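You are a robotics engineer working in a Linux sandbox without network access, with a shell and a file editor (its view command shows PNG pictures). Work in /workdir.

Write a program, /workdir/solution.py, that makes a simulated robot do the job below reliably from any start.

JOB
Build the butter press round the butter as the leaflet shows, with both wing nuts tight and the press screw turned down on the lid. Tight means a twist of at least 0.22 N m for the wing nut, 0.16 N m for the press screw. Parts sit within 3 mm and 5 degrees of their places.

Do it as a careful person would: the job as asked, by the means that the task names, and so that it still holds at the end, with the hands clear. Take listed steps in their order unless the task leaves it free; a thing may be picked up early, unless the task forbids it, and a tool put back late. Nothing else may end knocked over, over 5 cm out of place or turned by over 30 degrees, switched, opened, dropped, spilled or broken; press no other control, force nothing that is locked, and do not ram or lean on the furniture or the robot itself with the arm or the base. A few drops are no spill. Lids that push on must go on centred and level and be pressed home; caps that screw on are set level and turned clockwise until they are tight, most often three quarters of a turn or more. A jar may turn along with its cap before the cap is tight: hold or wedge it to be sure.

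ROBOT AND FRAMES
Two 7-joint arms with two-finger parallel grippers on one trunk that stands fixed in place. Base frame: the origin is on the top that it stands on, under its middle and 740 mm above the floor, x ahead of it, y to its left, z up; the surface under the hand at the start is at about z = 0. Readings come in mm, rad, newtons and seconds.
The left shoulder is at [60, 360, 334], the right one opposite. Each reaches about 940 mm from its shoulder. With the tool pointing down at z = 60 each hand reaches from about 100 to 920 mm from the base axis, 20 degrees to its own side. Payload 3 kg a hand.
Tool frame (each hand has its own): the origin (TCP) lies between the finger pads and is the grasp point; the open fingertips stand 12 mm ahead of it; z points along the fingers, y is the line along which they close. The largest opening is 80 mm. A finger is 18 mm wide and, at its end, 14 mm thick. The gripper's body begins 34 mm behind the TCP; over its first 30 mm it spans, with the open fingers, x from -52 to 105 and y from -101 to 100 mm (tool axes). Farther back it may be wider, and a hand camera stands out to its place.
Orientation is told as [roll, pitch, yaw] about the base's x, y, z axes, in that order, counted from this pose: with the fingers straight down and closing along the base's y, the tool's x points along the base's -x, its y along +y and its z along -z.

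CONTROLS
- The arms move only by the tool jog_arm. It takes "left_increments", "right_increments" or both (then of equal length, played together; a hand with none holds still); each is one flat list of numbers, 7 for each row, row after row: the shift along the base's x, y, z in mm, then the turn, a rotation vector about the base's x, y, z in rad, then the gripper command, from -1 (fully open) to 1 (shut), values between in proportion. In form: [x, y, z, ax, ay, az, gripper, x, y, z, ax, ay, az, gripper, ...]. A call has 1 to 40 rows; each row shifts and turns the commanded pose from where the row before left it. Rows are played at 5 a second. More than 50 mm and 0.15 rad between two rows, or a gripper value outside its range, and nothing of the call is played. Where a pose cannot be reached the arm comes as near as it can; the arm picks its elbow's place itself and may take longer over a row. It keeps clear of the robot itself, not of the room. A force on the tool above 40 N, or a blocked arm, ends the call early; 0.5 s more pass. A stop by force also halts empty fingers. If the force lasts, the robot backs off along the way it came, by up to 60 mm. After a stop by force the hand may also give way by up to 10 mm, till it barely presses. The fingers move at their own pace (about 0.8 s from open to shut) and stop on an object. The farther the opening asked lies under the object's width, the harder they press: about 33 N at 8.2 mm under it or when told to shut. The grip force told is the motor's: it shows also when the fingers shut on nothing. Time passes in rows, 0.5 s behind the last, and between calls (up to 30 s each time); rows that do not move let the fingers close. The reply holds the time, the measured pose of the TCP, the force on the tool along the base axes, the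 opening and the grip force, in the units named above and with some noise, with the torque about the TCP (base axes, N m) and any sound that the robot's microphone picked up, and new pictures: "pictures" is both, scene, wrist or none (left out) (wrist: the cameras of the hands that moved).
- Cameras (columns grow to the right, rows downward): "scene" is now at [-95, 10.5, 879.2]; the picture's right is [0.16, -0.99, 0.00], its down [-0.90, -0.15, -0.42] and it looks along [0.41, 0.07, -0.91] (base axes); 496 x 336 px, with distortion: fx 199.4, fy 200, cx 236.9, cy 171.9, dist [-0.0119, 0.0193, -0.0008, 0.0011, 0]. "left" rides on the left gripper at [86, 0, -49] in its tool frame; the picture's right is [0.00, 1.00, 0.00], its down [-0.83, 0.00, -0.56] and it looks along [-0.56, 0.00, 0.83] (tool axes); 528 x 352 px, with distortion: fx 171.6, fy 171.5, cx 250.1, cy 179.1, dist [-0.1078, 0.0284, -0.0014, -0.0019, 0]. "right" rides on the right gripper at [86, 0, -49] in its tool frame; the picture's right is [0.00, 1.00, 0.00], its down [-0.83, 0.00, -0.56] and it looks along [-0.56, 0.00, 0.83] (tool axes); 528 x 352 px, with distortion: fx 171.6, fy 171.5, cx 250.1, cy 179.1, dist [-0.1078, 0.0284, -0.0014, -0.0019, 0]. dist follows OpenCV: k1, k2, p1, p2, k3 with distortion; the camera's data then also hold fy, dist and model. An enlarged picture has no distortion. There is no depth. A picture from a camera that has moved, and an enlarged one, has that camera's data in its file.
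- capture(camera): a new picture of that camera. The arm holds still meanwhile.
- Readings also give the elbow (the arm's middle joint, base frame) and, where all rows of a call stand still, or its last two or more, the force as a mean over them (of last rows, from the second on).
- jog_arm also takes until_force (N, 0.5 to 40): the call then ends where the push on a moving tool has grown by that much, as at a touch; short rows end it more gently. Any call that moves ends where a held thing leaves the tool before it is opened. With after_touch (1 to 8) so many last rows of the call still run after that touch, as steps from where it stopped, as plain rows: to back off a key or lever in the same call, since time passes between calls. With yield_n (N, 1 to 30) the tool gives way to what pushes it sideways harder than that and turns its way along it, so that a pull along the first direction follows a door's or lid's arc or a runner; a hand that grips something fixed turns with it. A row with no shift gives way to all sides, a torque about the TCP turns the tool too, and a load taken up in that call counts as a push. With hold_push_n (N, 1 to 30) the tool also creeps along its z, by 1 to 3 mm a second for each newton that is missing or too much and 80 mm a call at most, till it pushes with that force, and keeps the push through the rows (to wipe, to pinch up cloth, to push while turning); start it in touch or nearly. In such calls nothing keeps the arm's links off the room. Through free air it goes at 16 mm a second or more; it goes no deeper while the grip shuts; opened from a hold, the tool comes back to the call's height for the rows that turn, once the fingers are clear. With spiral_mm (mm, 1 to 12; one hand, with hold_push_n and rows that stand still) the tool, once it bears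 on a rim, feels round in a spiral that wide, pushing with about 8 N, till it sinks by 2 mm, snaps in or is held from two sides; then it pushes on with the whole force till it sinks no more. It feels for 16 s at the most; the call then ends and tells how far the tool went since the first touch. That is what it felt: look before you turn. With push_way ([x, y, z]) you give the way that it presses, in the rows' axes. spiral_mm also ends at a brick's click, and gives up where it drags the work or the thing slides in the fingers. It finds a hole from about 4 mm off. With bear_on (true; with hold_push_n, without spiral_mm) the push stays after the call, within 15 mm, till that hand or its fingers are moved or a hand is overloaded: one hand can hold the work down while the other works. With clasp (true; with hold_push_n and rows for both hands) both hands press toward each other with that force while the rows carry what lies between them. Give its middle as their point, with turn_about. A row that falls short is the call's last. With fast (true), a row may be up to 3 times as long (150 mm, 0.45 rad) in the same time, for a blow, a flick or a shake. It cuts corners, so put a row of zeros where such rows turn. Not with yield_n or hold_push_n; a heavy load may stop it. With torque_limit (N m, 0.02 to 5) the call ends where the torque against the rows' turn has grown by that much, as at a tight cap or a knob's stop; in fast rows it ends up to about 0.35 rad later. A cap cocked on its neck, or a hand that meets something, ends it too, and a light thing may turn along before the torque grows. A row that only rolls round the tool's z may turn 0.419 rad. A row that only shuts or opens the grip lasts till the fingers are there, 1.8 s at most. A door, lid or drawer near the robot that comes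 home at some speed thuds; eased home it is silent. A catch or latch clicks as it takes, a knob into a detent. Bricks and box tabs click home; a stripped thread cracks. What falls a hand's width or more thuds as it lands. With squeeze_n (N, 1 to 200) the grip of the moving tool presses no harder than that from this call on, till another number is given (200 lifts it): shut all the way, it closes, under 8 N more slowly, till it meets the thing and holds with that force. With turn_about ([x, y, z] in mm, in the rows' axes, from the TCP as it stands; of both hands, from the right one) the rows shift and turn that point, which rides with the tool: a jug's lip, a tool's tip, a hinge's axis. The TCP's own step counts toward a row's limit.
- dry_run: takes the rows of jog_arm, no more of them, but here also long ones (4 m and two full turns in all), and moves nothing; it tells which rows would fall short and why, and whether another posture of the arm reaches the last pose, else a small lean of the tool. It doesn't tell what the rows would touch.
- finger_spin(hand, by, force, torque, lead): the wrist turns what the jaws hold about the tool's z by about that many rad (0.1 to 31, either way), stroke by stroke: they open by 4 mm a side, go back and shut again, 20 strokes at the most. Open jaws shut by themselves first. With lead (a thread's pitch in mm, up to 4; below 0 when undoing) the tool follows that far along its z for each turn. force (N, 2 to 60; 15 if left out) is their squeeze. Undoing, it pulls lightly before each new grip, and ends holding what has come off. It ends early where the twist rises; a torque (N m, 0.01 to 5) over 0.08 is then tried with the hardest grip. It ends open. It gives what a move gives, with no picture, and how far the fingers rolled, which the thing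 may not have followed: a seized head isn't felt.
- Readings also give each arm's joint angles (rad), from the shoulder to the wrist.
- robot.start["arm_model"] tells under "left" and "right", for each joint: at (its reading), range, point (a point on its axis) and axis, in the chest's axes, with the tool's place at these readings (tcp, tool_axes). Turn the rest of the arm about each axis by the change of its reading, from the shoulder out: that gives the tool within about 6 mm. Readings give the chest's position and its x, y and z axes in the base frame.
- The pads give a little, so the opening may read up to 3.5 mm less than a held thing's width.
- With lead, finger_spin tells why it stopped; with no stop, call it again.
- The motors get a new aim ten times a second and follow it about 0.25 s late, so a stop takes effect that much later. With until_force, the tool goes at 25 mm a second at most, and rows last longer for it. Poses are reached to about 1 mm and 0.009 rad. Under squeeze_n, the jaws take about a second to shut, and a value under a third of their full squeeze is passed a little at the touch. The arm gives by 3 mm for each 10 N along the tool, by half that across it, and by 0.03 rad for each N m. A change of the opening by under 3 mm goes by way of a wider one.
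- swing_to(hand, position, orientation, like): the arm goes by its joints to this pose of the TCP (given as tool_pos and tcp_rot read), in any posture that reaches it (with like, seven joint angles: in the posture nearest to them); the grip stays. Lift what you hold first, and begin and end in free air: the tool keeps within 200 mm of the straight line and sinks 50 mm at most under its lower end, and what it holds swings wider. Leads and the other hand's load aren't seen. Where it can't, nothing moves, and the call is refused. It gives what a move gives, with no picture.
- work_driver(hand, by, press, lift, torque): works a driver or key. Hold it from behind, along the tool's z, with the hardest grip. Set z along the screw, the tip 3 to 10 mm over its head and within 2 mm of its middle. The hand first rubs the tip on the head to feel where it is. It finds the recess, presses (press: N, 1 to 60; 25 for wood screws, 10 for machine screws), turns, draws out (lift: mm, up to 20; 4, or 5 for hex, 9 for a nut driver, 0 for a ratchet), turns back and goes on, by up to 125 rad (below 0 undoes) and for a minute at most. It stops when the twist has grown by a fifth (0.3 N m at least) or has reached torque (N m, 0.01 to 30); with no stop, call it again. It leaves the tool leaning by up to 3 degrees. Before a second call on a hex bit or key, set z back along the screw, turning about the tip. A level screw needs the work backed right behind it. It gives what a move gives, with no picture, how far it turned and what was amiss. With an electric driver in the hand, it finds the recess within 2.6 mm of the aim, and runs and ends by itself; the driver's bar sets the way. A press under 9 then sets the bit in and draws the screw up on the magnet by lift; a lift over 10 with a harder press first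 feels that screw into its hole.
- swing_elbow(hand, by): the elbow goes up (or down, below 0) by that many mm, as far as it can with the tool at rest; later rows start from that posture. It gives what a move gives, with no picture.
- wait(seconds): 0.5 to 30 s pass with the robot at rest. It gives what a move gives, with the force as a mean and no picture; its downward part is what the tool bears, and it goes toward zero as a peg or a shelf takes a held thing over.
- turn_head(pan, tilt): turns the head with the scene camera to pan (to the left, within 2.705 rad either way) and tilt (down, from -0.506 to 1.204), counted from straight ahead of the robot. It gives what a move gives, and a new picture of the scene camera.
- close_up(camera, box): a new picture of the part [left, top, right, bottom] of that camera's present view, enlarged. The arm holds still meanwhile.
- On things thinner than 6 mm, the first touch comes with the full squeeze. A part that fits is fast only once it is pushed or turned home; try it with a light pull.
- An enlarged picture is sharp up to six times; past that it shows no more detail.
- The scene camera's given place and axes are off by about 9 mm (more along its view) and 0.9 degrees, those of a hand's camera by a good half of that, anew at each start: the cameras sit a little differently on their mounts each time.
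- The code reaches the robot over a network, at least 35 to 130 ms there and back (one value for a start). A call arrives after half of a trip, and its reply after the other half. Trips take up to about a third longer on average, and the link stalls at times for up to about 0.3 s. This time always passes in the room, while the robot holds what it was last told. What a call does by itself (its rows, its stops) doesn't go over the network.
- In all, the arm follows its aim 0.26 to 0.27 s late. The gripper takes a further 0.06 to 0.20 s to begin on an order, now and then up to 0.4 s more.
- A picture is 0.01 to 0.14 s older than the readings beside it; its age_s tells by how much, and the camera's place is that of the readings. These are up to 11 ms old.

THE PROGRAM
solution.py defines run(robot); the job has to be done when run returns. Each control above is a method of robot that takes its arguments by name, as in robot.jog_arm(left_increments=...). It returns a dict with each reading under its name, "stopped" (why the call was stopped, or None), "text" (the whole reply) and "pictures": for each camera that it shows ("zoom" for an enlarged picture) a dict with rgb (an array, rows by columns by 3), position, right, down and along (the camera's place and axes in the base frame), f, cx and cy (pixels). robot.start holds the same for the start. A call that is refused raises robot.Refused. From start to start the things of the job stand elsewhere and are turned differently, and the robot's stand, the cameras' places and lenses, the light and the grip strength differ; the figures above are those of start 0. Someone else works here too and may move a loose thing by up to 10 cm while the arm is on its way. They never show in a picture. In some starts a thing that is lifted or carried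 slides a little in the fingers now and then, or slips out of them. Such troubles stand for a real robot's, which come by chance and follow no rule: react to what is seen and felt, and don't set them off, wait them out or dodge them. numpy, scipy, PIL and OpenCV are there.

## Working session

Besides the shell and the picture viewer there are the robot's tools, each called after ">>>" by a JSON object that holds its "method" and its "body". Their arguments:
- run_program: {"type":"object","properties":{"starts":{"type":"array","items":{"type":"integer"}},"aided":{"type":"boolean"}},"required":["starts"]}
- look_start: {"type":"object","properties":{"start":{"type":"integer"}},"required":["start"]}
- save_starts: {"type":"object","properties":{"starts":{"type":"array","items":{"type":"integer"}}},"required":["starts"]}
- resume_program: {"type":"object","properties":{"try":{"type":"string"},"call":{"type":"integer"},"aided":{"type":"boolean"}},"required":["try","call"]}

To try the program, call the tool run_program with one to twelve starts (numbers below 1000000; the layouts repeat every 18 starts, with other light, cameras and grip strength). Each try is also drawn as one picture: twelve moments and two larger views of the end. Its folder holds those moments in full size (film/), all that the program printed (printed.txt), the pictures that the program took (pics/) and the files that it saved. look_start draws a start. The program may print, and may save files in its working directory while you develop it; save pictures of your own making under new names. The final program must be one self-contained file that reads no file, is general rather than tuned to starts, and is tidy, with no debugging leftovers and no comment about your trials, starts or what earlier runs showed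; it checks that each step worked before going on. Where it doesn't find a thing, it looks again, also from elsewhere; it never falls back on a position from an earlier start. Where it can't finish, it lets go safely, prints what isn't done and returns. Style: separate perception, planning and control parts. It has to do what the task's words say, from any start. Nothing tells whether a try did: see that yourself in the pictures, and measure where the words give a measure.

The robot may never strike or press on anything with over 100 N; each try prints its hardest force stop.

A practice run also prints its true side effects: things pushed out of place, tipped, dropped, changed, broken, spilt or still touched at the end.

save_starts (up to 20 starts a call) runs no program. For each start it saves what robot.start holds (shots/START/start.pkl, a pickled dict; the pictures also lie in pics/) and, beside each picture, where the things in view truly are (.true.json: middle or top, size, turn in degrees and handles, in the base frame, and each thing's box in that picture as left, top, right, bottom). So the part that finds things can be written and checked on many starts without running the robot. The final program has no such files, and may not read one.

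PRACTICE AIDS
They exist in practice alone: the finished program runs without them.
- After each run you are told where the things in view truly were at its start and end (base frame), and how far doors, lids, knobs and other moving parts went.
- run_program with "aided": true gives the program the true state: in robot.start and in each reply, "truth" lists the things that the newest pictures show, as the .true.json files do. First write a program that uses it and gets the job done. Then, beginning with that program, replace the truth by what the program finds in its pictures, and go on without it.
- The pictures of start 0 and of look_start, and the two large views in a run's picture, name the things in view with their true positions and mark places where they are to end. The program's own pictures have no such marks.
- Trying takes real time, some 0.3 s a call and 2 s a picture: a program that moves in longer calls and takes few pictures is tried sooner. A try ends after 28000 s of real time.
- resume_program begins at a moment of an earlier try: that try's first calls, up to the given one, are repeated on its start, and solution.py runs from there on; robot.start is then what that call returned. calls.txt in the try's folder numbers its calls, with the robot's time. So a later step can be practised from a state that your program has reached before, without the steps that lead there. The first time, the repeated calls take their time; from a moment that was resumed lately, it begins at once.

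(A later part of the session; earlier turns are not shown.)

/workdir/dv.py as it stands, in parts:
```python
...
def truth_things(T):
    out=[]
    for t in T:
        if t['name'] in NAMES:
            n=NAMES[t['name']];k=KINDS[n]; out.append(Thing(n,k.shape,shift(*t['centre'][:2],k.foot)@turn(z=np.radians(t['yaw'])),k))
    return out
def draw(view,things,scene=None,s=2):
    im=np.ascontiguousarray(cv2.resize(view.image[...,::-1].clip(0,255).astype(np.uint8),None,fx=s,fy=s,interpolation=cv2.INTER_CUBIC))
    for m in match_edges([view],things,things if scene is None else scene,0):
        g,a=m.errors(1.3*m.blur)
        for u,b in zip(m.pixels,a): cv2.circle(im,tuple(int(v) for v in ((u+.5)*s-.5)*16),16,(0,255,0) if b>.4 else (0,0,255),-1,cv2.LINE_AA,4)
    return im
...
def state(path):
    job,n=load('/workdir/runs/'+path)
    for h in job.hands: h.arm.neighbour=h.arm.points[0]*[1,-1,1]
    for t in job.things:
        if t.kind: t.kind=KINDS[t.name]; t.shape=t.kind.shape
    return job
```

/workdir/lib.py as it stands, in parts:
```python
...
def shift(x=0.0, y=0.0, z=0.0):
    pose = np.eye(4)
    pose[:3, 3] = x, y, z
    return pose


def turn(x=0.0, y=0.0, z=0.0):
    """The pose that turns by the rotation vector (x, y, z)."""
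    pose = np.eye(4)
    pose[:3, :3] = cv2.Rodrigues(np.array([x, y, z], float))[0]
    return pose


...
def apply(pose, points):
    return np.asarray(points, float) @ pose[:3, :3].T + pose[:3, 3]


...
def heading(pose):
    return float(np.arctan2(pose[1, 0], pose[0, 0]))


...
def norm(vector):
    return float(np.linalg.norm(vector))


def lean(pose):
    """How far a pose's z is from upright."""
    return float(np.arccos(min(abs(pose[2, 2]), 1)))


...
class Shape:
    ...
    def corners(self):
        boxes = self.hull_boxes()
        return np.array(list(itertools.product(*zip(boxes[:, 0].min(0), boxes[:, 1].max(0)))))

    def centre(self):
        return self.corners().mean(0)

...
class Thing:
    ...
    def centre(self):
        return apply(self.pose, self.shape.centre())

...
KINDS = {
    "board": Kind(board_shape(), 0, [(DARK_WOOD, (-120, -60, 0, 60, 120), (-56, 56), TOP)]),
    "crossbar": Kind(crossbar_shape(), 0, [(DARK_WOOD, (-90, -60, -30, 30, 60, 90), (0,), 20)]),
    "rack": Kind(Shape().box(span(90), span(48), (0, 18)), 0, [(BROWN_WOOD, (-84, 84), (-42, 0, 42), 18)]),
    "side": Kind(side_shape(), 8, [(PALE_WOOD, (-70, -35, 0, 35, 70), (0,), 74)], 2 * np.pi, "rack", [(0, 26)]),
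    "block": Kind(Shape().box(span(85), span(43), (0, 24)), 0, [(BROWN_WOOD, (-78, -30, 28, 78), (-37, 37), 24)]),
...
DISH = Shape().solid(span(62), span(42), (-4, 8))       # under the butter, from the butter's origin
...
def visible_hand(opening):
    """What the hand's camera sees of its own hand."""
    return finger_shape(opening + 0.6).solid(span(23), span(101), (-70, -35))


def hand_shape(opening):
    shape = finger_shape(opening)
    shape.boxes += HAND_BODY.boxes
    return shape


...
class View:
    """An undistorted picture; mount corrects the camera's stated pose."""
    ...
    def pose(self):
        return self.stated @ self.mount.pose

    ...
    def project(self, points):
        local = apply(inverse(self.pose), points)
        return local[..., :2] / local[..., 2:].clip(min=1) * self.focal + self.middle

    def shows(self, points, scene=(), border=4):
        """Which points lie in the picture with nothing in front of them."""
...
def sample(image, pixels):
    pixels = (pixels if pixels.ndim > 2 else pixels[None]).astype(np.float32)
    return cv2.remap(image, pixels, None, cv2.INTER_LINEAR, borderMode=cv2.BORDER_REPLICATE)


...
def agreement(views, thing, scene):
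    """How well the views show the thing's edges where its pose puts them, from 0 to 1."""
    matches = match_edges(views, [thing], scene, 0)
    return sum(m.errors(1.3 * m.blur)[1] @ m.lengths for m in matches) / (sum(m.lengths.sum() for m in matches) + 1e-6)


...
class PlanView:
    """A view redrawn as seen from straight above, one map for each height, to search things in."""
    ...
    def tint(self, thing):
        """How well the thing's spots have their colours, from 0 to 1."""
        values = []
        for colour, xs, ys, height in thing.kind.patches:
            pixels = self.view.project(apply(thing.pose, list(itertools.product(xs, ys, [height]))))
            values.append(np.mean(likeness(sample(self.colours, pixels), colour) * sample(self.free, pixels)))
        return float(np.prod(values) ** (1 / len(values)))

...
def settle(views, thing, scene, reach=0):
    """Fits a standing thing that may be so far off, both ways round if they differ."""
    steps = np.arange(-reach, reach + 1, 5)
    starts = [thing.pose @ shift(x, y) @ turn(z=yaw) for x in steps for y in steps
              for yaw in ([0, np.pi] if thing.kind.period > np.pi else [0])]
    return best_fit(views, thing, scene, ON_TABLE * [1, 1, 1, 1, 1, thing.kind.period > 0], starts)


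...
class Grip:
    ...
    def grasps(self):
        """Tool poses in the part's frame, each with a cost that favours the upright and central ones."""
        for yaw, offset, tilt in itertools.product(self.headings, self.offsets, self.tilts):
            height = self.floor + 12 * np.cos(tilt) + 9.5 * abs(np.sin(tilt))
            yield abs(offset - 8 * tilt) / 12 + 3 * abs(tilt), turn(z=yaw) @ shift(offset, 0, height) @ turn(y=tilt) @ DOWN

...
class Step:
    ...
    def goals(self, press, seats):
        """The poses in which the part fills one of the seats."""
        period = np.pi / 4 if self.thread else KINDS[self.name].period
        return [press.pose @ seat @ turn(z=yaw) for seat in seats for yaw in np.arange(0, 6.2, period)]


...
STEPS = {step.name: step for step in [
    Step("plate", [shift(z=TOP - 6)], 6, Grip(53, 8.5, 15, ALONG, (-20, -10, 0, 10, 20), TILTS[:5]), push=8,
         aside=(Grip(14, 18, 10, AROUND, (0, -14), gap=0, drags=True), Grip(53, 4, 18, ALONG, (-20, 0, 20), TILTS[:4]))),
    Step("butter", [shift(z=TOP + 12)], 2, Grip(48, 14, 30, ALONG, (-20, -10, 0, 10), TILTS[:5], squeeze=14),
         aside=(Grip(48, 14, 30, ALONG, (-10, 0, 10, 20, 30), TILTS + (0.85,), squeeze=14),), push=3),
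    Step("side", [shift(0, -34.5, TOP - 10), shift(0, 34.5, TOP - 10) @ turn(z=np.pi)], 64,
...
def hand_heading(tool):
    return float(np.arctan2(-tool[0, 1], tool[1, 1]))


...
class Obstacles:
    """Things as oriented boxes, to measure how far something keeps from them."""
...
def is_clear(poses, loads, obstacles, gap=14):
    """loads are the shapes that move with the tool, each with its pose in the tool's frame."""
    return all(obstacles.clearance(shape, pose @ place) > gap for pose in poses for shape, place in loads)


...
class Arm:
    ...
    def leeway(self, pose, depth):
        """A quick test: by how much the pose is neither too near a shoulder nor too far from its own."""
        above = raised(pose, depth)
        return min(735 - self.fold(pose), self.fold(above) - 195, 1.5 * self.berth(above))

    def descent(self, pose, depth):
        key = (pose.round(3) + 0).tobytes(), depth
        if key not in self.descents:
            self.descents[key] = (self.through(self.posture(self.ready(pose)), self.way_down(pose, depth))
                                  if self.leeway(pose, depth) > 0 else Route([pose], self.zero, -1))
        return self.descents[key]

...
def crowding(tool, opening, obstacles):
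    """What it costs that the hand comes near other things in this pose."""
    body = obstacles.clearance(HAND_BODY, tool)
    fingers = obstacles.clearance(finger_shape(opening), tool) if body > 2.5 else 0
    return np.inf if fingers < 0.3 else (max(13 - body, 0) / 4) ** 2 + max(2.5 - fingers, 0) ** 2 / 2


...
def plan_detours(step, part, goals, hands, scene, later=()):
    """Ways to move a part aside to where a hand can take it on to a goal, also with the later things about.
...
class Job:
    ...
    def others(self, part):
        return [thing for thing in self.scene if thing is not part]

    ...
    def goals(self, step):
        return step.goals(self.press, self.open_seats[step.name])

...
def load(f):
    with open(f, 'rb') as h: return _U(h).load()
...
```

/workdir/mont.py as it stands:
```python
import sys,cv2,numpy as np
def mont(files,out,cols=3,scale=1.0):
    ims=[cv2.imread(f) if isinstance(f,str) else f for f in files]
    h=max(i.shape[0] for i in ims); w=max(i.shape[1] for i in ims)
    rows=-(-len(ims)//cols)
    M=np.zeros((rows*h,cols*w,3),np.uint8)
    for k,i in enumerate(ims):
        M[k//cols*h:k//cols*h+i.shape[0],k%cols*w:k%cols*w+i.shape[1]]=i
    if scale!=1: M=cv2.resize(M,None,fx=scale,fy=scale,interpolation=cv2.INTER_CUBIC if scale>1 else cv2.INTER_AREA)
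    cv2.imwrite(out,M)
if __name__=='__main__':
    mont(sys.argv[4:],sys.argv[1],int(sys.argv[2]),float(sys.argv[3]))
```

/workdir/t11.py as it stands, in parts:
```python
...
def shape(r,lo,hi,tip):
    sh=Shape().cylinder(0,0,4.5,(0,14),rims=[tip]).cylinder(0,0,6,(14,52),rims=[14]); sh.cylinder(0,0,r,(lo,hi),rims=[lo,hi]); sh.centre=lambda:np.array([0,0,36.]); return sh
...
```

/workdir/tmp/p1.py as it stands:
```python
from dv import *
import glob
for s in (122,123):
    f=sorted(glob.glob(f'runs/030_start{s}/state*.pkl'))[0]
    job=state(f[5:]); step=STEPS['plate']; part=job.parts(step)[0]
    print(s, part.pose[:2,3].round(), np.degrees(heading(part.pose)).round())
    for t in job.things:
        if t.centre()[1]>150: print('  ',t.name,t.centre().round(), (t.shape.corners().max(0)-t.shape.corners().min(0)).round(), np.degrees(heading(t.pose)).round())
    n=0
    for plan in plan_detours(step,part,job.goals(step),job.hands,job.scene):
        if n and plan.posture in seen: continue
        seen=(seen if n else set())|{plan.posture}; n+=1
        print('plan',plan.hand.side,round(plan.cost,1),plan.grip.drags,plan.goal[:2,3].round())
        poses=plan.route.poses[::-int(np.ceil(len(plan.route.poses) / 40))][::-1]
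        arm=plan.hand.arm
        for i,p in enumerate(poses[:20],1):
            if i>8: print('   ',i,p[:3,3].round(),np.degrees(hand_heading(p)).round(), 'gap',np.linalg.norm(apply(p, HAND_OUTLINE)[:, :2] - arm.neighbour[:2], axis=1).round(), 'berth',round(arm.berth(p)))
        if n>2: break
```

```bash
cd /workdir && echo "[$PYTHONPATH]"; cat > py <<'E'
#!/bin/bash
cd /workdir; PYTHONPATH=/workdir:$PYTHONPATH OMP_NUM_THREADS=1 exec python "$@"
E
chmod +x py; ./py tmp/p1.py
```

```text
122 [179. 280.] 65.0
   leaflet [613. 203. 121.] [ 60. 158. 300.] 3.0
   rack [427. 419.   9.] [180.  96.  18.] 78.0
   side [452. 413.  45.] [156.  14.  74.] -102.0
   side [402. 424.  45.] [156.  14.  74.] -102.0
   butter [259. 457.  23.] [90. 46. 39.] 68.0
   plate [179. 280.   9.] [98. 53. 18.] 65.0
   dish [259. 457.   6.] [124.  84.  12.] 68.0
plan right 9.9 True [278. 262.]
    9 [220. 244. 210.] 125.0 gap [299. 150. 230. 199. 159. 163. 272. 246. 215. 218.] berth 0
    10 [217. 246. 199.] 125.0 gap [295. 146. 227. 196. 156. 160. 268. 243. 211. 214.] berth 2
    11 [209. 252. 172.] 125.0 gap [285. 136. 218. 186. 146. 151. 258. 232. 202. 206.] berth 6
    12 [198. 260. 138.] 125.0 gap [272. 123. 206. 174. 134. 141. 246. 220. 190. 195.] berth 11
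    13 [190. 266. 111.] 125.0 gap [262. 113. 198. 164. 124. 133. 237. 210. 180. 186.] berth 15
    14 [187. 268. 100.] 125.0 gap [258. 109. 194. 161. 120. 130. 233. 206. 176. 183.] berth 11
    15 [187. 268.  85.] 125.0 gap [258. 109. 194. 161. 120. 130. 233. 206. 176. 183.] berth 11
    16 [187. 268.  55.] 125.0 gap [258. 109. 194. 161. 120. 130. 233. 206. 176. 183.] berth 11
    17 [187. 268.  40.] 125.0 gap [258. 109. 194. 161. 120. 130. 233. 206. 176. 183.] berth 11
    18 [187. 268.  30.] 125.0 gap [258. 109. 194. 161. 120. 130. 233. 206. 176. 183.] berth 11
    19 [192. 267.  30.] 125.0 gap [262. 114. 199. 165. 123. 132. 238. 211. 179. 185.] berth 16
    20 [196. 266.  30.] 125.0 gap [266. 118. 204. 170. 127. 134. 243. 215. 183. 188.] berth 20
plan right 12.9 True [278. 289.]
    9 [228. 250. 210.] 155.0 gap [306. 150. 186. 173. 190. 215. 239. 229. 242. 261.] berth 0
    10 [225. 252. 199.] 155.0 gap [301. 146. 182. 169. 186. 211. 235. 225. 238. 258.] berth 1
    11 [216. 258. 172.] 155.0 gap [290. 135. 173. 159. 176. 202. 225. 214. 227. 247.] berth 5
    12 [204. 265. 138.] 155.0 gap [277. 121. 162. 146. 163. 190. 213. 201. 214. 235.] berth 9
    13 [195. 271. 111.] 155.0 gap [266. 110. 154. 136. 153. 181. 204. 191. 204. 225.] berth 12
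    14 [192. 274. 100.] 155.0 gap [262. 106. 150. 132. 149. 178. 200. 187. 200. 221.] berth 8
    15 [192. 274.  85.] 155.0 gap [262. 106. 150. 132. 149. 178. 200. 187. 200. 221.] berth 8
    16 [192. 274.  55.] 155.0 gap [262. 106. 150. 132. 149. 178. 200. 187. 200. 221.] berth 8
    17 [192. 274.  40.] 155.0 gap [262. 106. 150. 132. 149. 178. 200. 187. 200. 221.] berth 8
    18 [192. 274.  30.] 155.0 gap [262. 106. 150. 132. 149. 178. 200. 187. 200. 221.] berth 8
    19 [196. 274.  30.] 155.0 gap [266. 110. 154. 136. 152. 180. 204. 191. 203. 224.] berth 12
    20 [201. 275.  30.] 156.0 gap [270. 114. 158. 140. 155. 182. 208. 195. 206. 227.] berth 16
plan right 16.2 True [278. 289.]
    9 [246. 249. 210.] -175.0 gap [308. 177. 150. 164. 234. 271. 205. 216. 273. 305.] berth 0
    10 [241. 252. 199.] -175.0 gap [302. 171. 145. 158. 228. 265. 200. 210. 267. 299.] berth 0
    11 [227. 260. 172.] -175.0 gap [287. 156. 131. 143. 213. 251. 187. 196. 251. 284.] berth 1
    12 [211. 270. 138.] -175.0 gap [268. 137. 115. 125. 195. 234. 171. 178. 233. 266.] berth 3
    13 [198. 278. 111.] -175.0 gap [254. 122. 103. 110. 181. 220. 159. 163. 217. 251.] berth 5
    14 [193. 281. 100.] -175.0 gap [248. 117.  98. 104. 175. 215. 154. 158. 212. 245.] berth 0
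    15 [193. 281.  85.] -175.0 gap [248. 117.  98. 104. 175. 215. 154. 158. 212. 245.] berth 0
    16 [193. 281.  55.] -175.0 gap [248. 117.  98. 104. 175. 215. 154. 158. 212. 245.] berth 0
    17 [193. 281.  40.] -175.0 gap [248. 117.  98. 104. 175. 215. 154. 158. 212. 245.] berth 0
    18 [193. 281.  30.] -175.0 gap [248. 117.  98. 104. 175. 215. 154. 158. 212. 245.] berth 0
    19 [198. 281.  30.] -175.0 gap [252. 120. 103. 108. 178. 218. 158. 162. 215. 249.] berth 5
    20 [203. 282.  30.] -174.0 gap [256. 123. 107. 113. 181. 220. 163. 167. 219. 252.] berth 9
123 [192. 299.] 113.0
   rack [425. 378.   9.] [180.  96.  18.] 93.0
   side [399. 377.  45.] [156.  14.  74.] -87.0
   side [451. 380.  45.] [156.  14.  74.] -87.0
   butter [297. 456.  24.] [90. 46. 39.] 84.0
   plate [192. 299.   9.] [98. 53. 18.] 113.0
   dish [297. 456.   6.] [124.  84.  12.] 84.0
plan right 9.0 True [237. 290.]
    9 [243. 281. 210.] 173.0 gap [302. 150. 170. 164. 197. 226. 225. 220. 245. 269.] berth 0
    10 [240. 283. 199.] 173.0 gap [298. 146. 167. 160. 193. 222. 221. 216. 241. 265.] berth 1
    11 [230. 287. 172.] 173.0 gap [288. 136. 159. 150. 184. 213. 212. 206. 232. 256.] berth 6
    12 [219. 292. 138.] 173.0 gap [275. 124. 148. 139. 172. 203. 202. 194. 220. 244.] berth 11
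    13 [210. 296. 111.] 173.0 gap [265. 114. 141. 129. 163. 194. 193. 185. 210. 235.] berth 15
    14 [206. 297. 100.] 173.0 gap [262. 110. 138. 126. 159. 191. 190. 181. 206. 231.] berth 12
    15 [206. 297.  85.] 173.0 gap [262. 110. 138. 126. 159. 191. 190. 181. 206. 231.] berth 12
    16 [206. 297.  55.] 173.0 gap [262. 110. 138. 126. 159. 191. 190. 181. 206. 231.] berth 12
    17 [206. 297.  40.] 173.0 gap [262. 110. 138. 126. 159. 191. 190. 181. 206. 231.] berth 12
    18 [206. 297.  30.] 173.0 gap [262. 110. 138. 126. 159. 191. 190. 181. 206. 231.] berth 12
    19 [210. 297.  30.] 175.0 gap [265. 114. 138. 128. 164. 197. 191. 183. 211. 237.] berth 16
    20 [214. 296.  30.] 177.0 gap [268. 119. 138. 130. 170. 202. 191. 186. 215. 242.] berth 21
plan right 9.4 True [228. 263.]
    9 [240. 272. 210.] 143.0 gap [304. 150. 220. 193. 169. 179. 265. 244. 225. 232.] berth 0
    10 [237. 274. 199.] 143.0 gap [300. 146. 216. 190. 165. 176. 261. 240. 221. 229.] berth 1
    11 [228. 279. 172.] 143.0 gap [290. 136. 207. 180. 155. 167. 252. 230. 211. 220.] berth 5
    12 [216. 284. 138.] 143.0 gap [277. 123. 196. 168. 143. 157. 240. 217. 199. 209.] berth 10
    13 [207. 289. 111.] 143.0 gap [267. 113. 188. 158. 134. 148. 231. 207. 189. 200.] berth 14
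    14 [203. 290. 100.] 143.0 gap [263. 109. 185. 155. 130. 145. 227. 204. 185. 197.] berth 11
    15 [203. 290.  85.] 143.0 gap [263. 109. 185. 155. 130. 145. 227. 204. 185. 197.] berth 11
    16 [203. 290.  55.] 143.0 gap [263. 109. 185. 155. 130. 145. 227. 204. 185. 197.] berth 11
    17 [203. 290.  40.] 143.0 gap [263. 109. 185. 155. 130. 145. 227. 204. 185. 197.] berth 11
    18 [203. 290.  30.] 143.0 gap [263. 109. 185. 155. 130. 145. 227. 204. 185. 197.] berth 11
    19 [207. 288.  30.] 145.0 gap [268. 113. 184. 156. 137. 153. 228. 206. 192. 204.] berth 15
    20 [210. 285.  30.] 147.0 gap [273. 117. 184. 158. 143. 161. 229. 209. 198. 211.] berth 19
plan right 13.8 False [220. 252.]
    9 [248. 253. 202.] 113.0 gap [306. 178. 274. 236. 163. 146. 307. 273. 213. 201.] berth 1
    10 [239. 258. 179.] 113.0 gap [295. 167. 264. 225. 152. 137. 296. 263. 203. 192.] berth 3
    11 [226. 266. 148.] 113.0 gap [281. 153. 250. 211. 137. 124. 282. 248. 189. 179.] berth 6
    12 [213. 273. 117.] 113.0 gap [267. 138. 236. 197. 123. 111. 267. 233. 175. 167.] berth 9
    13 [203. 278.  94.] 113.0 gap [256. 128. 227. 187. 112. 102. 257. 222. 165. 158.] berth 4
    14 [200. 280.  86.] 113.0 gap [252. 124. 223. 183. 108.  99. 253. 218. 161. 155.] berth 1
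    15 [200. 280.  73.] 113.0 gap [252. 124. 223. 183. 108.  99. 253. 218. 161. 155.] berth 1
    16 [200. 280.  47.] 113.0 gap [252. 124. 223. 183. 108.  99. 253. 218. 161. 155.] berth 1
    17 [200. 280.  34.] 113.0 gap [252. 124. 223. 183. 108.  99. 253. 218. 161. 155.] berth 1
    18 [200. 280.  16.] 113.0 gap [252. 124. 223. 183. 108.  99. 253. 218. 161. 155.] berth 1
    19 [200. 280.  34.] 113.0 gap [252. 124. 223. 183. 108.  99. 253. 218. 161. 155.] berth 1
    20 [201. 280.  34.] 114.0 gap [254. 124. 223. 183. 110. 102. 253. 219. 164. 158.] berth 4
```

```bash
cd /workdir && cat > tmp/p1.py <<'E'
from dv import *
job=state('030_start120/state69.pkl'); step=STEPS['butter']
k=KINDS['butter']; part=Thing('butter',k.shape,shift(238.3,474.6,4)@turn(z=np.radians(107.5)),k); job.things.append(part)
for t in job.things:
    if t.centre()[1]>150: print('  ',t.name,t.centre().round(), (t.shape.corners().max(0)-t.shape.corners().min(0)).round(), np.degrees(heading(t.pose)).round())
def show(job):
  obs=Obstacles(job.others(part))
  for hand in job.hands:
    for cost,g in step.aside[0].grasps():
        pick=part.pose@g; lw=hand.arm.leeway(pick,30)
        if lw>0:
            r=hand.arm.descent(pick,30)
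            print(hand.side,g[:3,3].round(),round(lean(g),2),round(np.degrees(hand_heading(pick))),'lw',round(lw),'crowd',round(crowding(pick,64,obs),1),'room',round(r.room,2), 'clear',is_clear(r.poses[::2],[(hand_shape(64),shift())],obs,-.5))
job.things=[t for t in job.things if not (t.name=='clutter' and norm(t.centre()[:2]-part.pose[:2,3])<80)]+[Thing('dish',DISH,part.pose)]
show(job)
print([ (p.hand.side,p.cost) for p in itertools.islice(plan_detours(step,part,job.goals(step),job.hands,job.scene),3)])
E
./py tmp/p1.py
```

```text
   rack [436. 329.   9.] [180.  96.  18.] 70.0
   side [461. 320.  45.] [156.  14.  74.] -110.0
   side [412. 338.  45.] [156.  14.  74.] -110.0
   clutter [242. 418.  50.] [ 16.  64. 100.] 90.0
   clutter [237. 478.  50.] [ 93. 134. 100.] 17.0
   butter [238. 475.  24.] [90. 46. 39.] 108.0
left [-10.   0.  29.] 0.75 108 lw 20 crowd 0.0 room 0.15 clear True
left [-10.   0.  29.] 0.85 108 lw 37 crowd 0.2 room 0.2 clear True
left [ 0.  0. 29.] 0.6 108 lw 3 crowd 0.0 room 0.03 clear True
left [ 0.  0. 29.] 0.75 108 lw 27 crowd 0.0 room 0.18 clear True
left [ 0.  0. 29.] 0.85 108 lw 44 crowd 0.2 room 0.2 clear True
left [10.  0. 29.] 0.6 108 lw 9 crowd 0.0 room 0.06 clear True
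left [10.  0. 29.] 0.75 108 lw 34 crowd 0.0 room 0.19 clear True
left [10.  0. 29.] 0.85 108 lw 51 crowd 0.0 room 0.19 clear True
left [20.  0. 29.] 0.6 108 lw 16 crowd 0.0 room 0.1 clear True
left [20.  0. 29.] 0.75 108 lw 41 crowd 0.0 room 0.18 clear True
left [20.  0. 29.] 0.85 108 lw 59 crowd 0.0 room 0.19 clear True
left [30.  0. 29.] 0.6 108 lw 23 crowd 0.0 room 0.13 clear True
left [30.  0. 29.] 0.75 108 lw 48 crowd 0.0 room 0.18 clear True
left [30.  0. 29.] 0.85 108 lw 66 crowd 0.0 room 0.24 clear True
right [10. -0. 28.] 0.3 -72 lw 1 crowd 0.0 room -1 clear True
right [10. -0. 29.] 0.45 -72 lw 10 crowd 0.0 room -1 clear True
right [10. -0. 29.] 0.6 -72 lw 9 crowd 0.0 room -1 clear True
right [10. -0. 29.] 0.75 -72 lw 9 crowd 0.0 room -1 clear True
right [10. -0. 29.] 0.85 -72 lw 8 crowd 0.2 room -1 clear True
right [ 0.  0. 28.] 0.3 -72 lw 9 crowd 0.0 room -1 clear True
right [ 0.  0. 29.] 0.45 -72 lw 9 crowd 0.0 room -1 clear True
right [ 0.  0. 29.] 0.6 -72 lw 8 crowd 0.0 room -1 clear True
right [ 0.  0. 29.] 0.75 -72 lw 9 crowd 0.0 room -1 clear True
right [ 0.  0. 29.] 0.85 -72 lw 9 crowd 0.2 room -1 clear True
right [-10.   0.  28.] 0.3 -72 lw 8 crowd 0.0 room -1 clear True
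right [-10.   0.  29.] 0.45 -72 lw 9 crowd 0.0 room -1 clear True
right [-10.   0.  29.] 0.6 -72 lw 9 crowd 0.0 room -1 clear True
right [-10.   0.  29.] 0.75 -72 lw 10 crowd 0.0 room -1 clear True
right [-10.   0.  29.] 0.85 -72 lw 11 crowd 0.0 room -1 clear True
right [-20.   0.  27.] 0.15 -72 lw 5 crowd 0.0 room -1 clear True
right [-20.   0.  28.] 0.3 -72 lw 9 crowd 0.0 room -1 clear True
right [-20.   0.  29.] 0.45 -72 lw 10 crowd 0.0 room -1 clear True
right [-20.   0.  29.] 0.6 -72 lw 12 crowd 0.0 room -1 clear True
right [-20.   0.  29.] 0.75 -72 lw 10 crowd 0.0 room -1 clear True
right [-20.   0.  29.] 0.85 -72 lw 9 crowd 0.0 room -1 clear True
right [-30.   0.  27.] 0.15 -72 lw 9 crowd 0.0 room -1 clear True
right [-30.   0.  28.] 0.3 -72 lw 11 crowd 0.0 room -1 clear True
right [-30.   0.  29.] 0.45 -72 lw 13 crowd 0.0 room -1 clear True
right [-30.   0.  29.] 0.6 -72 lw 10 crowd 0.0 room -1 clear True
right [-30.   0.  29.] 0.75 -72 lw 9 crowd 0.0 room -1 clear True
right [-30.   0.  29.] 0.85 -72 lw 8 crowd 0.0 room -1 clear True
[('left', np.float64(5.867040316665787)), ('left', np.float64(5.891692343252479)), ('left', np.float64(6.653437716799546))]
```

```bash
cd /workdir && cat vv.py; cat > tmp/p1.py <<'E'
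from dv import *
ims=[]
for run,n in (('030_start120',36),('030_start110',37)):
    shots,views=load(f'runs/{run}/views.pkl')
    s=shots[n]; m=Thing('m',None,s['mount'])
    v=View(s['pic'],m,[Thing('f',visible_hand(s['width']),s['pose'])])
    T=truth_things(s['truth']); b=[t for t in T if t.name=='butter'][0]
    p=PlanView(v)
    print('tint',p.tint(b),'shown',v.shows(apply(b.pose,b.shape.points)).mean(),'agree',agreement([v],b,[]),settle([v],b,[]))
    px=v.project(apply(b.pose,[(0,0,40),(20,10,40),(55,0,0),(0,34,0)])); print(sample(p.colours,px).round(2))
    im=draw(v,[b],s=4); c=(px[0]*4).astype(int); ims.append(im[max(c[1]-250,0):c[1]+250,max(c[0]-300,0):c[0]+300])
    print([t for t in s['truth'] if 'dish' in t['name']])
h=min(i.shape[0] for i in ims); cv2.imwrite('tmp/a.png',np.hstack([i[:h] for i in ims]))
E
./py tmp/p1.py
```

```text
from dv import *
import sys,glob
def views_of(run):
    d=sorted(glob.glob(f'/workdir/runs/{run}*'))[0]; return load(d+'/views.pkl')
def mk(shots,n,mount=None):
    s=shots[n]; m=Thing('m',None,s['mount'] if mount is None else mount)
    return View(s['pic'],m,[Thing('f',visible_hand(s['width']),s['pose'])])
if __name__=='__main__':
    shots,views=views_of(sys.argv[1]); ims=[]
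    for a in sys.argv[2:]:
        n=int(a.rstrip('r')); rec=[v for v in views if v[1]==n]
        v=mk(shots,n,rec[-1][4] if rec else None)
        if a.endswith('r') or not rec: ims.append(cv2.resize(np.ascontiguousarray(((shots[n]['pic']['rgb'][...,::-1]/255.)**.7*255).astype(np.uint8)),None,fx=1.5,fy=1.5,interpolation=cv2.INTER_CUBIC)); continue
        scene=rec[-1][2]; th=[t for t in scene if any(np.allclose(t.pose,x.pose) for x in rec[-1][3])]
        v.image=(v.image/255)**.7*255
        ims.append(draw(v,th,scene,1.5))
    mont(ims,'tmp/a.png',2 if len(ims)>1 else 1)
tint 0.2750993072986603 shown 1.0 agree 0.573288296700972 0.5970501687345905
[[[ 0.07 -0.34  0.51]
  [ 0.07 -0.34  0.5 ]
  [ 0.18  0.02  0.15]
  [ 0.19 -0.01  0.21]]]
[{'name': 'butter dish', 'centre': [239.0, 474.0, 5.0], 'size': [130.0, 90.0, 9.0], 'yaw': -73.0, 'tilt': 0, 'foot_top_z': [0.0, 9.0]}]
tint 0.9479216933250427 shown 1.0 agree 0.5050317691897048 0.5368570194857294
[[[ 0.23 -0.36  0.63]
  [ 0.23 -0.35  0.63]
  [ 0.21 -0.08  0.33]
  [ 0.22 -0.1   0.31]]]
[{'name': 'butter dish', 'centre': [241.0, 462.0, 5.0], 'size': [130.0, 90.0, 9.0], 'yaw': -66.0, 'tilt': 0, 'foot_top_z': [0.0, 9.0]}]
```

View /workdir/tmp/a.png

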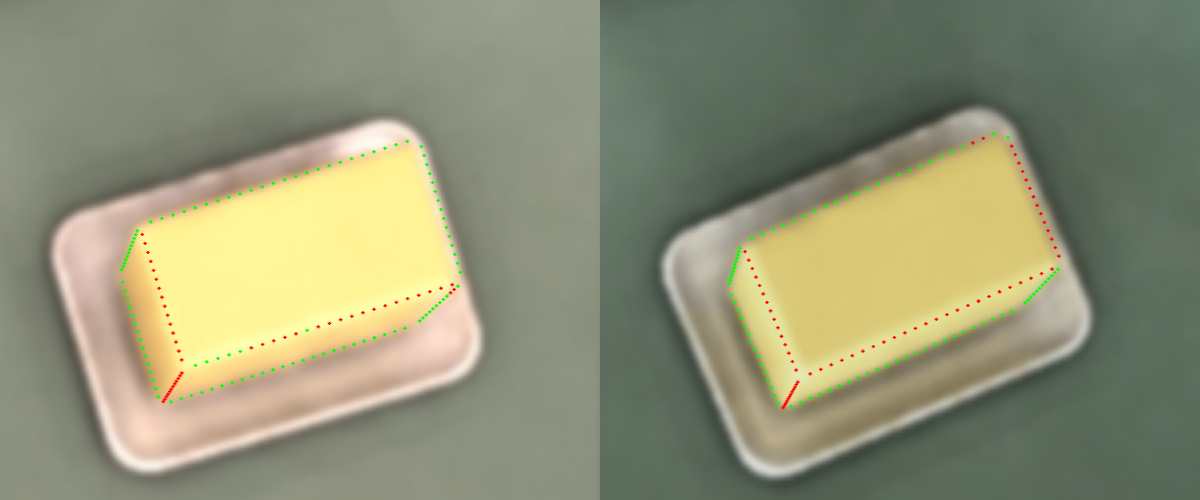

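```bash
cd /workdir && echo == 119; ./lg 030_start119 0 9999 200 | grep -v -E "still 0\.[5-9]| off " | sed -n 9,40p; echo == 114;  ./lg 030_start114 0 9999 200 | grep -E -B3 -A3 "crossbar is not"
```

```text
== 119
  63  146.8 sight 0.92 [0.18 -0.21] [-0.04 -0.51 0.01](0 -1 -2) v63 <plate [313.4 39.3 37.5] 91.6 err [0.40 0.30 0.48] -0.4 t0>
  66  151.6 insert [0.06 0.56 0.19](1 2 -5) [-0.10 0.40 0.20] [0.01 -0.03 0.05]
  70  155.1 verify 0.80 [0.13 -0.39 0.82](-4 7 -5) v70 <plate [313.3 38.3 22.8] 91.6 err [0.27 0.34 0.82] -0.4 t0> <board [312.9 38.1 0.00] 91.9 err [0.93 0.13 0.00] -0.1 t0>
  77  182.5 plan crossbar left drag 1.11 [0.00 0.00 32.0] 0.00 0.80 [455.6 145.9]
  79  185.3 close look 0.76 [-0.59 0.36] <crossbar [464.0 110.2 -0.00] 87.9 err [0.03 0.24 -1.00] -0.1 t0> v79
  82  191.8 stop stopped in row 8 (left hand): the force on the tool passed its limit at 40 N (the readings are from after the stop); the commanded pose is now the measured one [459.6 125.0 32.2] [-0.
  82  191.8 dragged [4.4 -21.6 -0.00](0 0 89) [-0.40 -0.70 0.00]
  85  195.1 close look 0.73 [3.2 -9.0] <crossbar [463.3 115.3 0.00] 86.8 err [0.29 -0.72 -1.00] -0.2 t0> v85
  88  212.8 plan crossbar left drag 0.79 [0.00 0.00 32.0] 0.00 0.80 [454.3 142.3]
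  90  215.7 close look 0.75 [-0.38 0.55] <crossbar [462.9 115.8 0.00] 86.9 err [-0.09 -0.17 -1.00] -0.1 t0> v90
  93  222.3 dragged [0.22 -0.26 0.00](0 0 1) [1.00 -1.10 2.20]
  97  225.8 close look 0.39 [6.1 -16.0] <crossbar [460.6 126.0 0.00] 79.5 err [0.64 0.00 -1.00] -6.5 t0> v97
  97  225.8 TROUBLE the crossbar is not where it was [[454.8 142.4 101.4] [-60.1 -879.3 419.6]]
 116  261.3   still 0.19 <crossbar [455.3 140.1 0.00] 79.9 err [-4.7 14.1 -1.00] -6.1 t0>
 116  261.3   still 0.41 <screw [467.3 -330.5 8.0] -87.0 err [0.34 0.55 -0.85] -0.0 t0>
 116  261.3 refound crossbar <crossbar [461.1 125.3 0.00] 85.5 err [1.12 -0.72 -1.00] -0.5 t0>
 116  261.3 refound screw <screw [467.3 -330.5 8.0] -87.1 err [0.34 0.54 -0.85] -0.1 t0>
 118  277.0 plan crossbar left drag -0.11 [0.00 0.00 32.0] 0.00 0.80 [452.1 143.3]
 120  279.9 close look 0.75 [-0.54 0.81] <crossbar [460.6 126.1 0.00] 85.5 err [0.59 0.09 -1.00] -0.5 t0> v120
 123  286.1 dragged [1.32 -0.51 0.00](0 0 1) [-1.30 1.40 5.9]
 127  289.7 close look 0.41 [6.7 -15.6] <crossbar [460.1 127.2 0.00] 78.6 err [0.09 0.15 -1.00] -7.4 t0> v127
 127  289.7 TROUBLE the crossbar is not where it was [[453.4 143.4 102.3] [-60.3 -879.5 420.1]]
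 146  327.6   still 0.19 <crossbar [452.4 142.7 0.00] 77.4 err [-7.6 15.7 -1.00] -8.6 t0>
 146  327.6   still 0.43 <screw [467.7 -330.6 8.0] -87.1 err [0.66 0.43 -0.85] -0.1 t0>
 146  327.6 refound crossbar <crossbar [460.9 126.8 0.00] 85.4 err [0.93 -0.21 -1.00] -0.6 t0>
 146  327.6 refound screw <screw [467.6 -330.6 8.0] -87.2 err [0.64 0.41 -0.85] -0.2 t0>
 148  343.1 plan crossbar left drag 0.01 [0.00 0.00 32.0] 0.00 0.80 [451.9 144.8]
 150  346.0 close look 0.74 [-0.66 0.43] <crossbar [460.3 127.2 -0.00] 85.4 err [0.27 0.22 -1.00] -0.6 t0> v150
 153  352.3 stop stopped in row 7 (left hand): the force on the tool passed its limit at 40 N (the readings are from after the stop); the commanded pose is now the measured one [453.7 144.2 32.4] [-0.
 153  352.3 dragged [1.36 -0.62 -0.00](0 0 7) [-0.10 -0.50 0.40]
 156  354.8 close look 0.41 [6.5 -16.2] <crossbar [459.8 128.0 0.00] 78.5 err [-0.19 -0.02 -1.00] -7.5 t0> v156
 156  354.8 TROUBLE the crossbar is not where it was [[452.9 144.0 101.3] [-60.2 -879.9 420.0]]
== 114
  68  174.8 close look 0.84 [-0.30 0.50] <crossbar [461.5 56.9 -0.00] 85.2 err [-0.51 -0.08 -1.00] 0.2 t0> v68
  71  181.8 dragged [-1.18 -0.42 -0.00](0 0 -1) [1.40 1.00 3.5]
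  75  185.4 close look 0.37 [8.0 13.2] <crossbar [441.6 51.2 0.00] 77.0 err [-10.4 2.20 -1.00] -6.0 t0> v75
  75  185.4 TROUBLE the crossbar is not where it was [[434.0 37.7 102.3] [-60.4 -880.2 419.8]]
  94  223.1   still 0.17 <crossbar [435.3 38.4 -0.00] 76.9 err [-16.7 -10.6 -1.00] -6.1 t0>
  94  223.1   still 0.83 <rack [429.6 388.4 0.00] 84.2 err [-0.37 -0.59 0.00] 0.2 t0>
  94  223.1   still 0.96 <side [403.9 391.1 8.0] -95.8 err [-0.12 -0.92 -0.00] 0.2 t0>
```

```bash
cd /workdir && echo == 124; ./lg 030_start124 0 9999 210 | grep -v -E "still 0\.[5-9]| off |close look 0\.[6-9]|gripped" | sed -n 2,75p
```

```text
== 124
  42  112.8 plan plate right drag 3.9 [0.00 0.00 30.0] 0.00 0.92 [180.0 215.3]
  47  126.2 dragged [0.65 0.86 -0.00](0 0 0) [1.20 2.00 6.0]
  54  137.7 plan plate right fit 5.1 [20.0 0.00 20.5] 0.00 0.87 [283.6 49.6]
  61  149.8 stop stopped in row 8 (right hand): the held thing left the tool; the commanded pose is now the measured one [195.4 219.6 181.3] [0.20 -0.10 1.10] [-0.04 0.01 -0.01]
  61  149.8 TROUBLE the part slipped out of the fingers [[-60.5 879.8 419.9] [195.4 219.6 181.3]]
  77  175.5   still 0.37 <screw [502.7 -311.7 8.0] -73.6 err [0.69 0.28 -0.85] 0.4 t0>
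  77  175.5   still 0.38 <plate [182.7 220.0 0.00] 97.9 err [-6.3 -1.02 0.00] 2.9 t0>
  77  175.5 refound screw <screw [502.7 -311.7 8.0] -73.7 err [0.70 0.27 -0.85] 0.3 t0>
  77  175.5 refound plate <plate [189.3 221.1 -0.00] 94.9 err [0.32 0.09 -0.00] -0.1 t0>
  83  190.7 dry right hand would fall short: row 7, 8, 9, 10, 11, 12 (row 7: the arm would meet the other arm; short by 49.0 mm and 0.0 rad; another posture of the arm reaches the last pose)
  83  190.7   no plate right 9.3 [0.00 0.00 22.8] 0.30 0.97
  85  194.4 plan plate right fit 10.2 [10.0 0.00 20.5] 0.00 0.86 [283.3 49.6]
  93  209.5   held 0.78 0.88 False [0.06 0.12 -1.20](0 1 0)
  93  209.5 sight 0.88 [-0.20 -0.97] [-0.22 0.07 -0.63](0 -0 -0) v93 <plate [283.0 48.9 38.0] 115.3 err [0.08 -0.12 0.00] 0.3 t0>
  96  214.5 insert [-0.39 0.47 0.62](0 4 -3) [-0.50 -0.90 1.00] [-0.02 -0.01 -0.02]
 100  218.1 verify 0.82 [-0.26 0.26 1.98](-1 4 -0) v100 <plate [283.6 48.2 24.0] 115.3 err [0.56 -0.78 1.98] 0.3 t0> <board [283.7 48.5 0.00] 115.3 err [0.70 -0.47 0.00] 0.3 t0>
 107  243.9 plan crossbar left drag 3.9 [0.00 0.00 32.0] 0.00 0.68 [438.4 92.5]
 112  252.8 stop stopped in row 7 (left hand): the force on the tool passed its limit at 40 N (the readings are from after the stop); the commanded pose is now the measured one [453.2 28.6 32.4] [-0.20 -0.40 0.
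 112  252.8 dragged [15.2 -63.1 0.00](0 0 -345) [-0.20 -0.40 0.40]
 119  271.7 plan crossbar left drag 3.8 [0.00 0.00 32.0] 0.00 0.68 [438.0 94.1]
 124  282.9 dragged [0.65 0.34 0.00](0 0 -2) [0.70 -0.60 3.0]
 128  286.4 close look 0.39 [2.94 -12.8] <crossbar [441.6 81.7 0.00] 115.1 err [0.57 0.68 -1.00] 11.1 t0> v128
 128  286.4 TROUBLE the crossbar is not where it was [[438.5 95.1 102.8] [-59.9 -879.3 419.7]]
 147  322.8   still 0.17 <crossbar [440.6 95.3 0.00] 112.3 err [-0.40 14.3 -1.00] 8.3 t0>
 147  322.8   still 0.37 <screw [502.4 -311.6 8.0] -73.7 err [0.39 0.37 -0.85] 0.3 t0>
 147  322.8 refound crossbar <crossbar [441.7 82.0 0.00] 103.9 err [0.71 0.98 -1.00] -0.1 t0>
 147  322.8 refound screw <screw [502.4 -311.6 8.0] -73.6 err [0.39 0.38 -0.85] 0.4 t0>
 149  329.6 plan butter left fit 5.0 [-10.0 0.00 28.9] 0.45 0.01 [283.5 49.7]
 151  333.1 close look 0.59 [-0.20 -0.28] <butter [243.0 478.7 4.0] 59.4 err [-0.02 0.66 -0.50] 0.4 t0> v151
 158  350.5 sight 0.76 [0.99 -0.77] [0.01 0.72 -0.02](-0 3 1) v158 <butter [284.1 50.8 51.3] -64.5 err [1.25 -0.20 -0.18] 0.5 t0>
 160  354.1 insert [-0.23 -0.45 0.15](1 -2 1) [-0.70 -0.50 -0.20] [-0.02 0.03 0.00]
 164  358.3 verify 0.78 [1.94 0.05 2.92](-0 -28 2) v164 <butter [283.3 50.9 42.9] -64.5 err [0.51 1.42 2.42] 0.5 t0> <board [284.1 49.2 0.00] 115.4 err [1.15 0.18 0.00] 0.4 t0>
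 167  364.4 plan side left fit -0.41 [0.00 0.00 76.5] 0.00 0.18 [253.0 34.4]
 175  380.1   held 0.74 0.81 False [0.07 0.81 -0.83](0 2 3)
 175  380.1 sight 0.81 [-0.24 0.52] [-0.24 0.78 -0.35](0 0 3) v175 <side [254.7 35.7 93.4] -64.6 err [1.58 -0.16 0.35] -0.6 t1>
 179  388.7 insert [0.04 -0.20 -0.45](-2 -3 -0) [-0.40 0.50 0.00] [-0.06 0.00 0.00]
 183  392.4 verify 0.94 [0.71 0.09 0.18](4 -6 2) v183 <side [252.2 35.3 18.2] -64.6 err [0.45 0.11 0.18] 0.4 t0> <board [283.8 49.4 0.00] 115.3 err [0.80 0.39 0.00] 0.3 t0>
 186  399.3 plan side left fit -0.05 [0.00 0.00 76.5] 0.00 0.28 [315.0 64.1]
 194  417.2   held 0.44 0.89 True [0.56 0.43 4.5](-0 -1 1)
 194  417.2 sight 0.89 [-0.17 0.36] [0.56 0.43 4.5](-0 -1 1) v194 <side [314.1 65.9 86.5] 115.1 err [1.23 -0.12 0.48] 0.1 t0>
 198  425.9 insert [0.20 -0.22 -0.22](-5 2 -2) [0.60 -0.40 -0.10] [-0.04 -0.07 -0.05]
 202  429.9 verify 0.95 [0.49 -0.38 0.20](-0 -4 -0) v202 <side [315.1 65.3 18.2] 115.3 err [1.14 1.18 0.20] 0.3 t0> <board [283.8 50.0 0.00] 115.3 err [0.77 0.96 -0.00] 0.3 t0>
 205  436.1 plan end left fit 3.3 [0.00 -15.0 69.8] 0.60 0.97 [307.9 -1.10]
 213  450.0 sight 0.86 [-0.73 -0.69] [0.06 0.35 0.03](-0 0 1) v213 <end [308.2 -0.99 101.5] -64.8 err [0.18 -0.02 0.53] 0.2 t0>
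 216  458.8 insert [-0.79 -0.73 0.31](0 -0 -5) [-0.80 -0.30 1.40] [-0.02 0.03 -0.01]
 220  462.9 verify 0.90 [0.24 0.32 2.41](-10 4 -2) v220 <end [306.9 -1.81 30.4] -64.7 err [-0.40 -0.83 2.41] 0.3 t0> <board [283.0 49.1 0.00] 115.5 err [0.04 0.13 -0.00] 0.5 t0>
 223  468.5 plan end left fit 3.9 [0.00 15.0 69.8] 0.60 0.57 [258.8 100.1]
 232  489.1   held 0.44 0.87 True [-3.9 0.69 -2.52](-1 -60 2)
 232  489.1 sight 0.87 [1.09 1.24] [-3.9 0.69 -2.52](-1 -60 2) v232 <end [264.3 103.4 99.4] -64.6 err [2.46 1.71 -0.68] 0.4 t0>
 236  502.0 insert [3.3 2.15 -2.24](-12 4 5) [7.4 4.9 14.3] [-0.18 0.20 0.07]
 241  507.9   press 0.51 v241 <board [282.2 49.5 0.37] 116.3 err [1.30 0.53 0.37] 0.3 t0>
 241  507.9 verify 0.76 [0.27 -0.37 2.14](8 5 -8) v241 <end [257.3 100.6 30.1] -64.1 err [4.5 2.80 -3.9] -0.1 t76> <board [282.2 49.5 0.00] 116.3 err [1.18 0.51 0.00] 0.3 t0>
 247  523.8 plan clamp right fit 3.7 [0.00 -15.0 45.1] 0.60 1.01 [313.5 -13.7]
 255  537.4   press 0.42 v255 <board [282.1 50.0 0.05] 116.3 err [1.12 1.09 0.05] 0.3 t0>
 255  537.4 sight 0.78 [-0.10 0.46] [-0.40 0.37 -0.17](-1 -1 3) v255 <clamp [315.3 -13.0 100.3] 116.0 err [0.31 1.03 -0.66] 0.0 t0>
 257  541.3 insert [0.82 0.72 28.7](1 -1 1) [0.40 0.20 -0.10] [0.02 -0.07 -0.01]
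 259  542.5   press 0.39 v259 <board [282.4 49.9 0.06] 116.3 err [1.34 0.99 0.06] 0.3 t0>
 259  542.5 sight 0.82 [0.28 -0.07] [-0.28 0.13 -0.12](-1 -1 2) v259 <clamp [312.8 -14.1 100.3] 116.4 err [0.87 -0.07 -0.73] 0.4 t1>
 261  546.4 insert [1.54 1.13 28.4](2 1 2) [-0.40 -0.40 0.50] [0.01 -0.02 0.00]
 263  547.6   press 0.40 v263 <board [282.2 49.5 0.04] 116.3 err [1.24 0.52 0.04] 0.3 t0>
 263  547.6 sight 0.86 [-0.17 -0.39] [-0.32 0.13 -0.07](-0 -1 2) v263 <clamp [314.2 -12.6 101.2] 116.3 err [0.27 0.34 -0.79] 0.3 t1>
 265  551.7 insert [0.50 1.11 28.3](1 -1 0) [0.80 0.30 1.10] [-0.02 -0.01 0.00]
 267  552.9   press 0.45 v267 <board [282.5 50.7 0.60] 116.1 err [1.40 1.77 0.60] 0.1 t0>
 267  552.9   held 0.77 0.85 True [-2.87 0.19 0.19](-1 -71 2)
 267  552.9 sight 0.85 [0.26 1.22] [-2.87 0.19 0.19](-1 -71 2) v267 <clamp [313.7 -12.4 99.3] 116.4 err [0.62 1.06 -1.71] 0.4 t0>
 271  559.4 insert [1.09 1.47 27.3](-2 -7 -4) [1.10 -1.20 1.40] [-0.02 -0.08 -0.02]
 273  560.8   press 0.56 v273 <board [282.0 50.1 0.51] 116.2 err [1.02 1.19 0.51] 0.2 t0>
 273  560.8   held 0.62 0.76 True [-2.56 0.17 -1.23](-0 -56 1)
 273  560.8 sight 0.76 [-0.43 -0.68] [-2.56 0.17 -1.23](-0 -56 1) v273 <clamp [315.4 -13.0 102.1] 116.0 err [0.56 0.11 0.06] -0.0 t0>
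 277  567.7 insert [-0.41 0.68 20.5](-1 6 5) [-3.0 -1.80 1.30] [-0.01 -0.02 -0.01]
 280  570.3   press 0.32 v280 <board [284.9 50.3 0.14] 115.4 err [3.9 1.22 0.14] -0.6 t0>
 280  570.3 TROUBLE the press is not where it was [[-60.2 880.1 419.9] [325.8 -7.5 146.0]]
 284  579.2 set down [0.65 -0.26 -0.83](2 5 2)
 300  603.2   still 0.37 <screw [502.6 -311.5 8.0] -73.6 err [0.58 0.48 -0.85] 0.4 t0>
```

```bash
cd /workdir && ./py vv.py 030_start119 79r 85r 97r 156r; sed -n 78,95p runs/030_start119/calls.txt | cut -c1-260
```

```text
78 185.3 s jog_arm
79 185.4 s close_up
80 187.7 s jog_arm
81 189.7 s jog_arm
82 191.8 s jog_arm
83 192.9 s jog_arm
84 195.1 s jog_arm
85 195.1 s close_up
86 211.9 s jog_arm
87 212.8 s swing_to
88 212.9 s dry_run
89 215.7 s jog_arm
90 215.7 s close_up
91 217.9 s jog_arm
92 219.8 s jog_arm
93 222.3 s jog_arm
94 223.4 s jog_arm
95 224.4 s jog_arm
```

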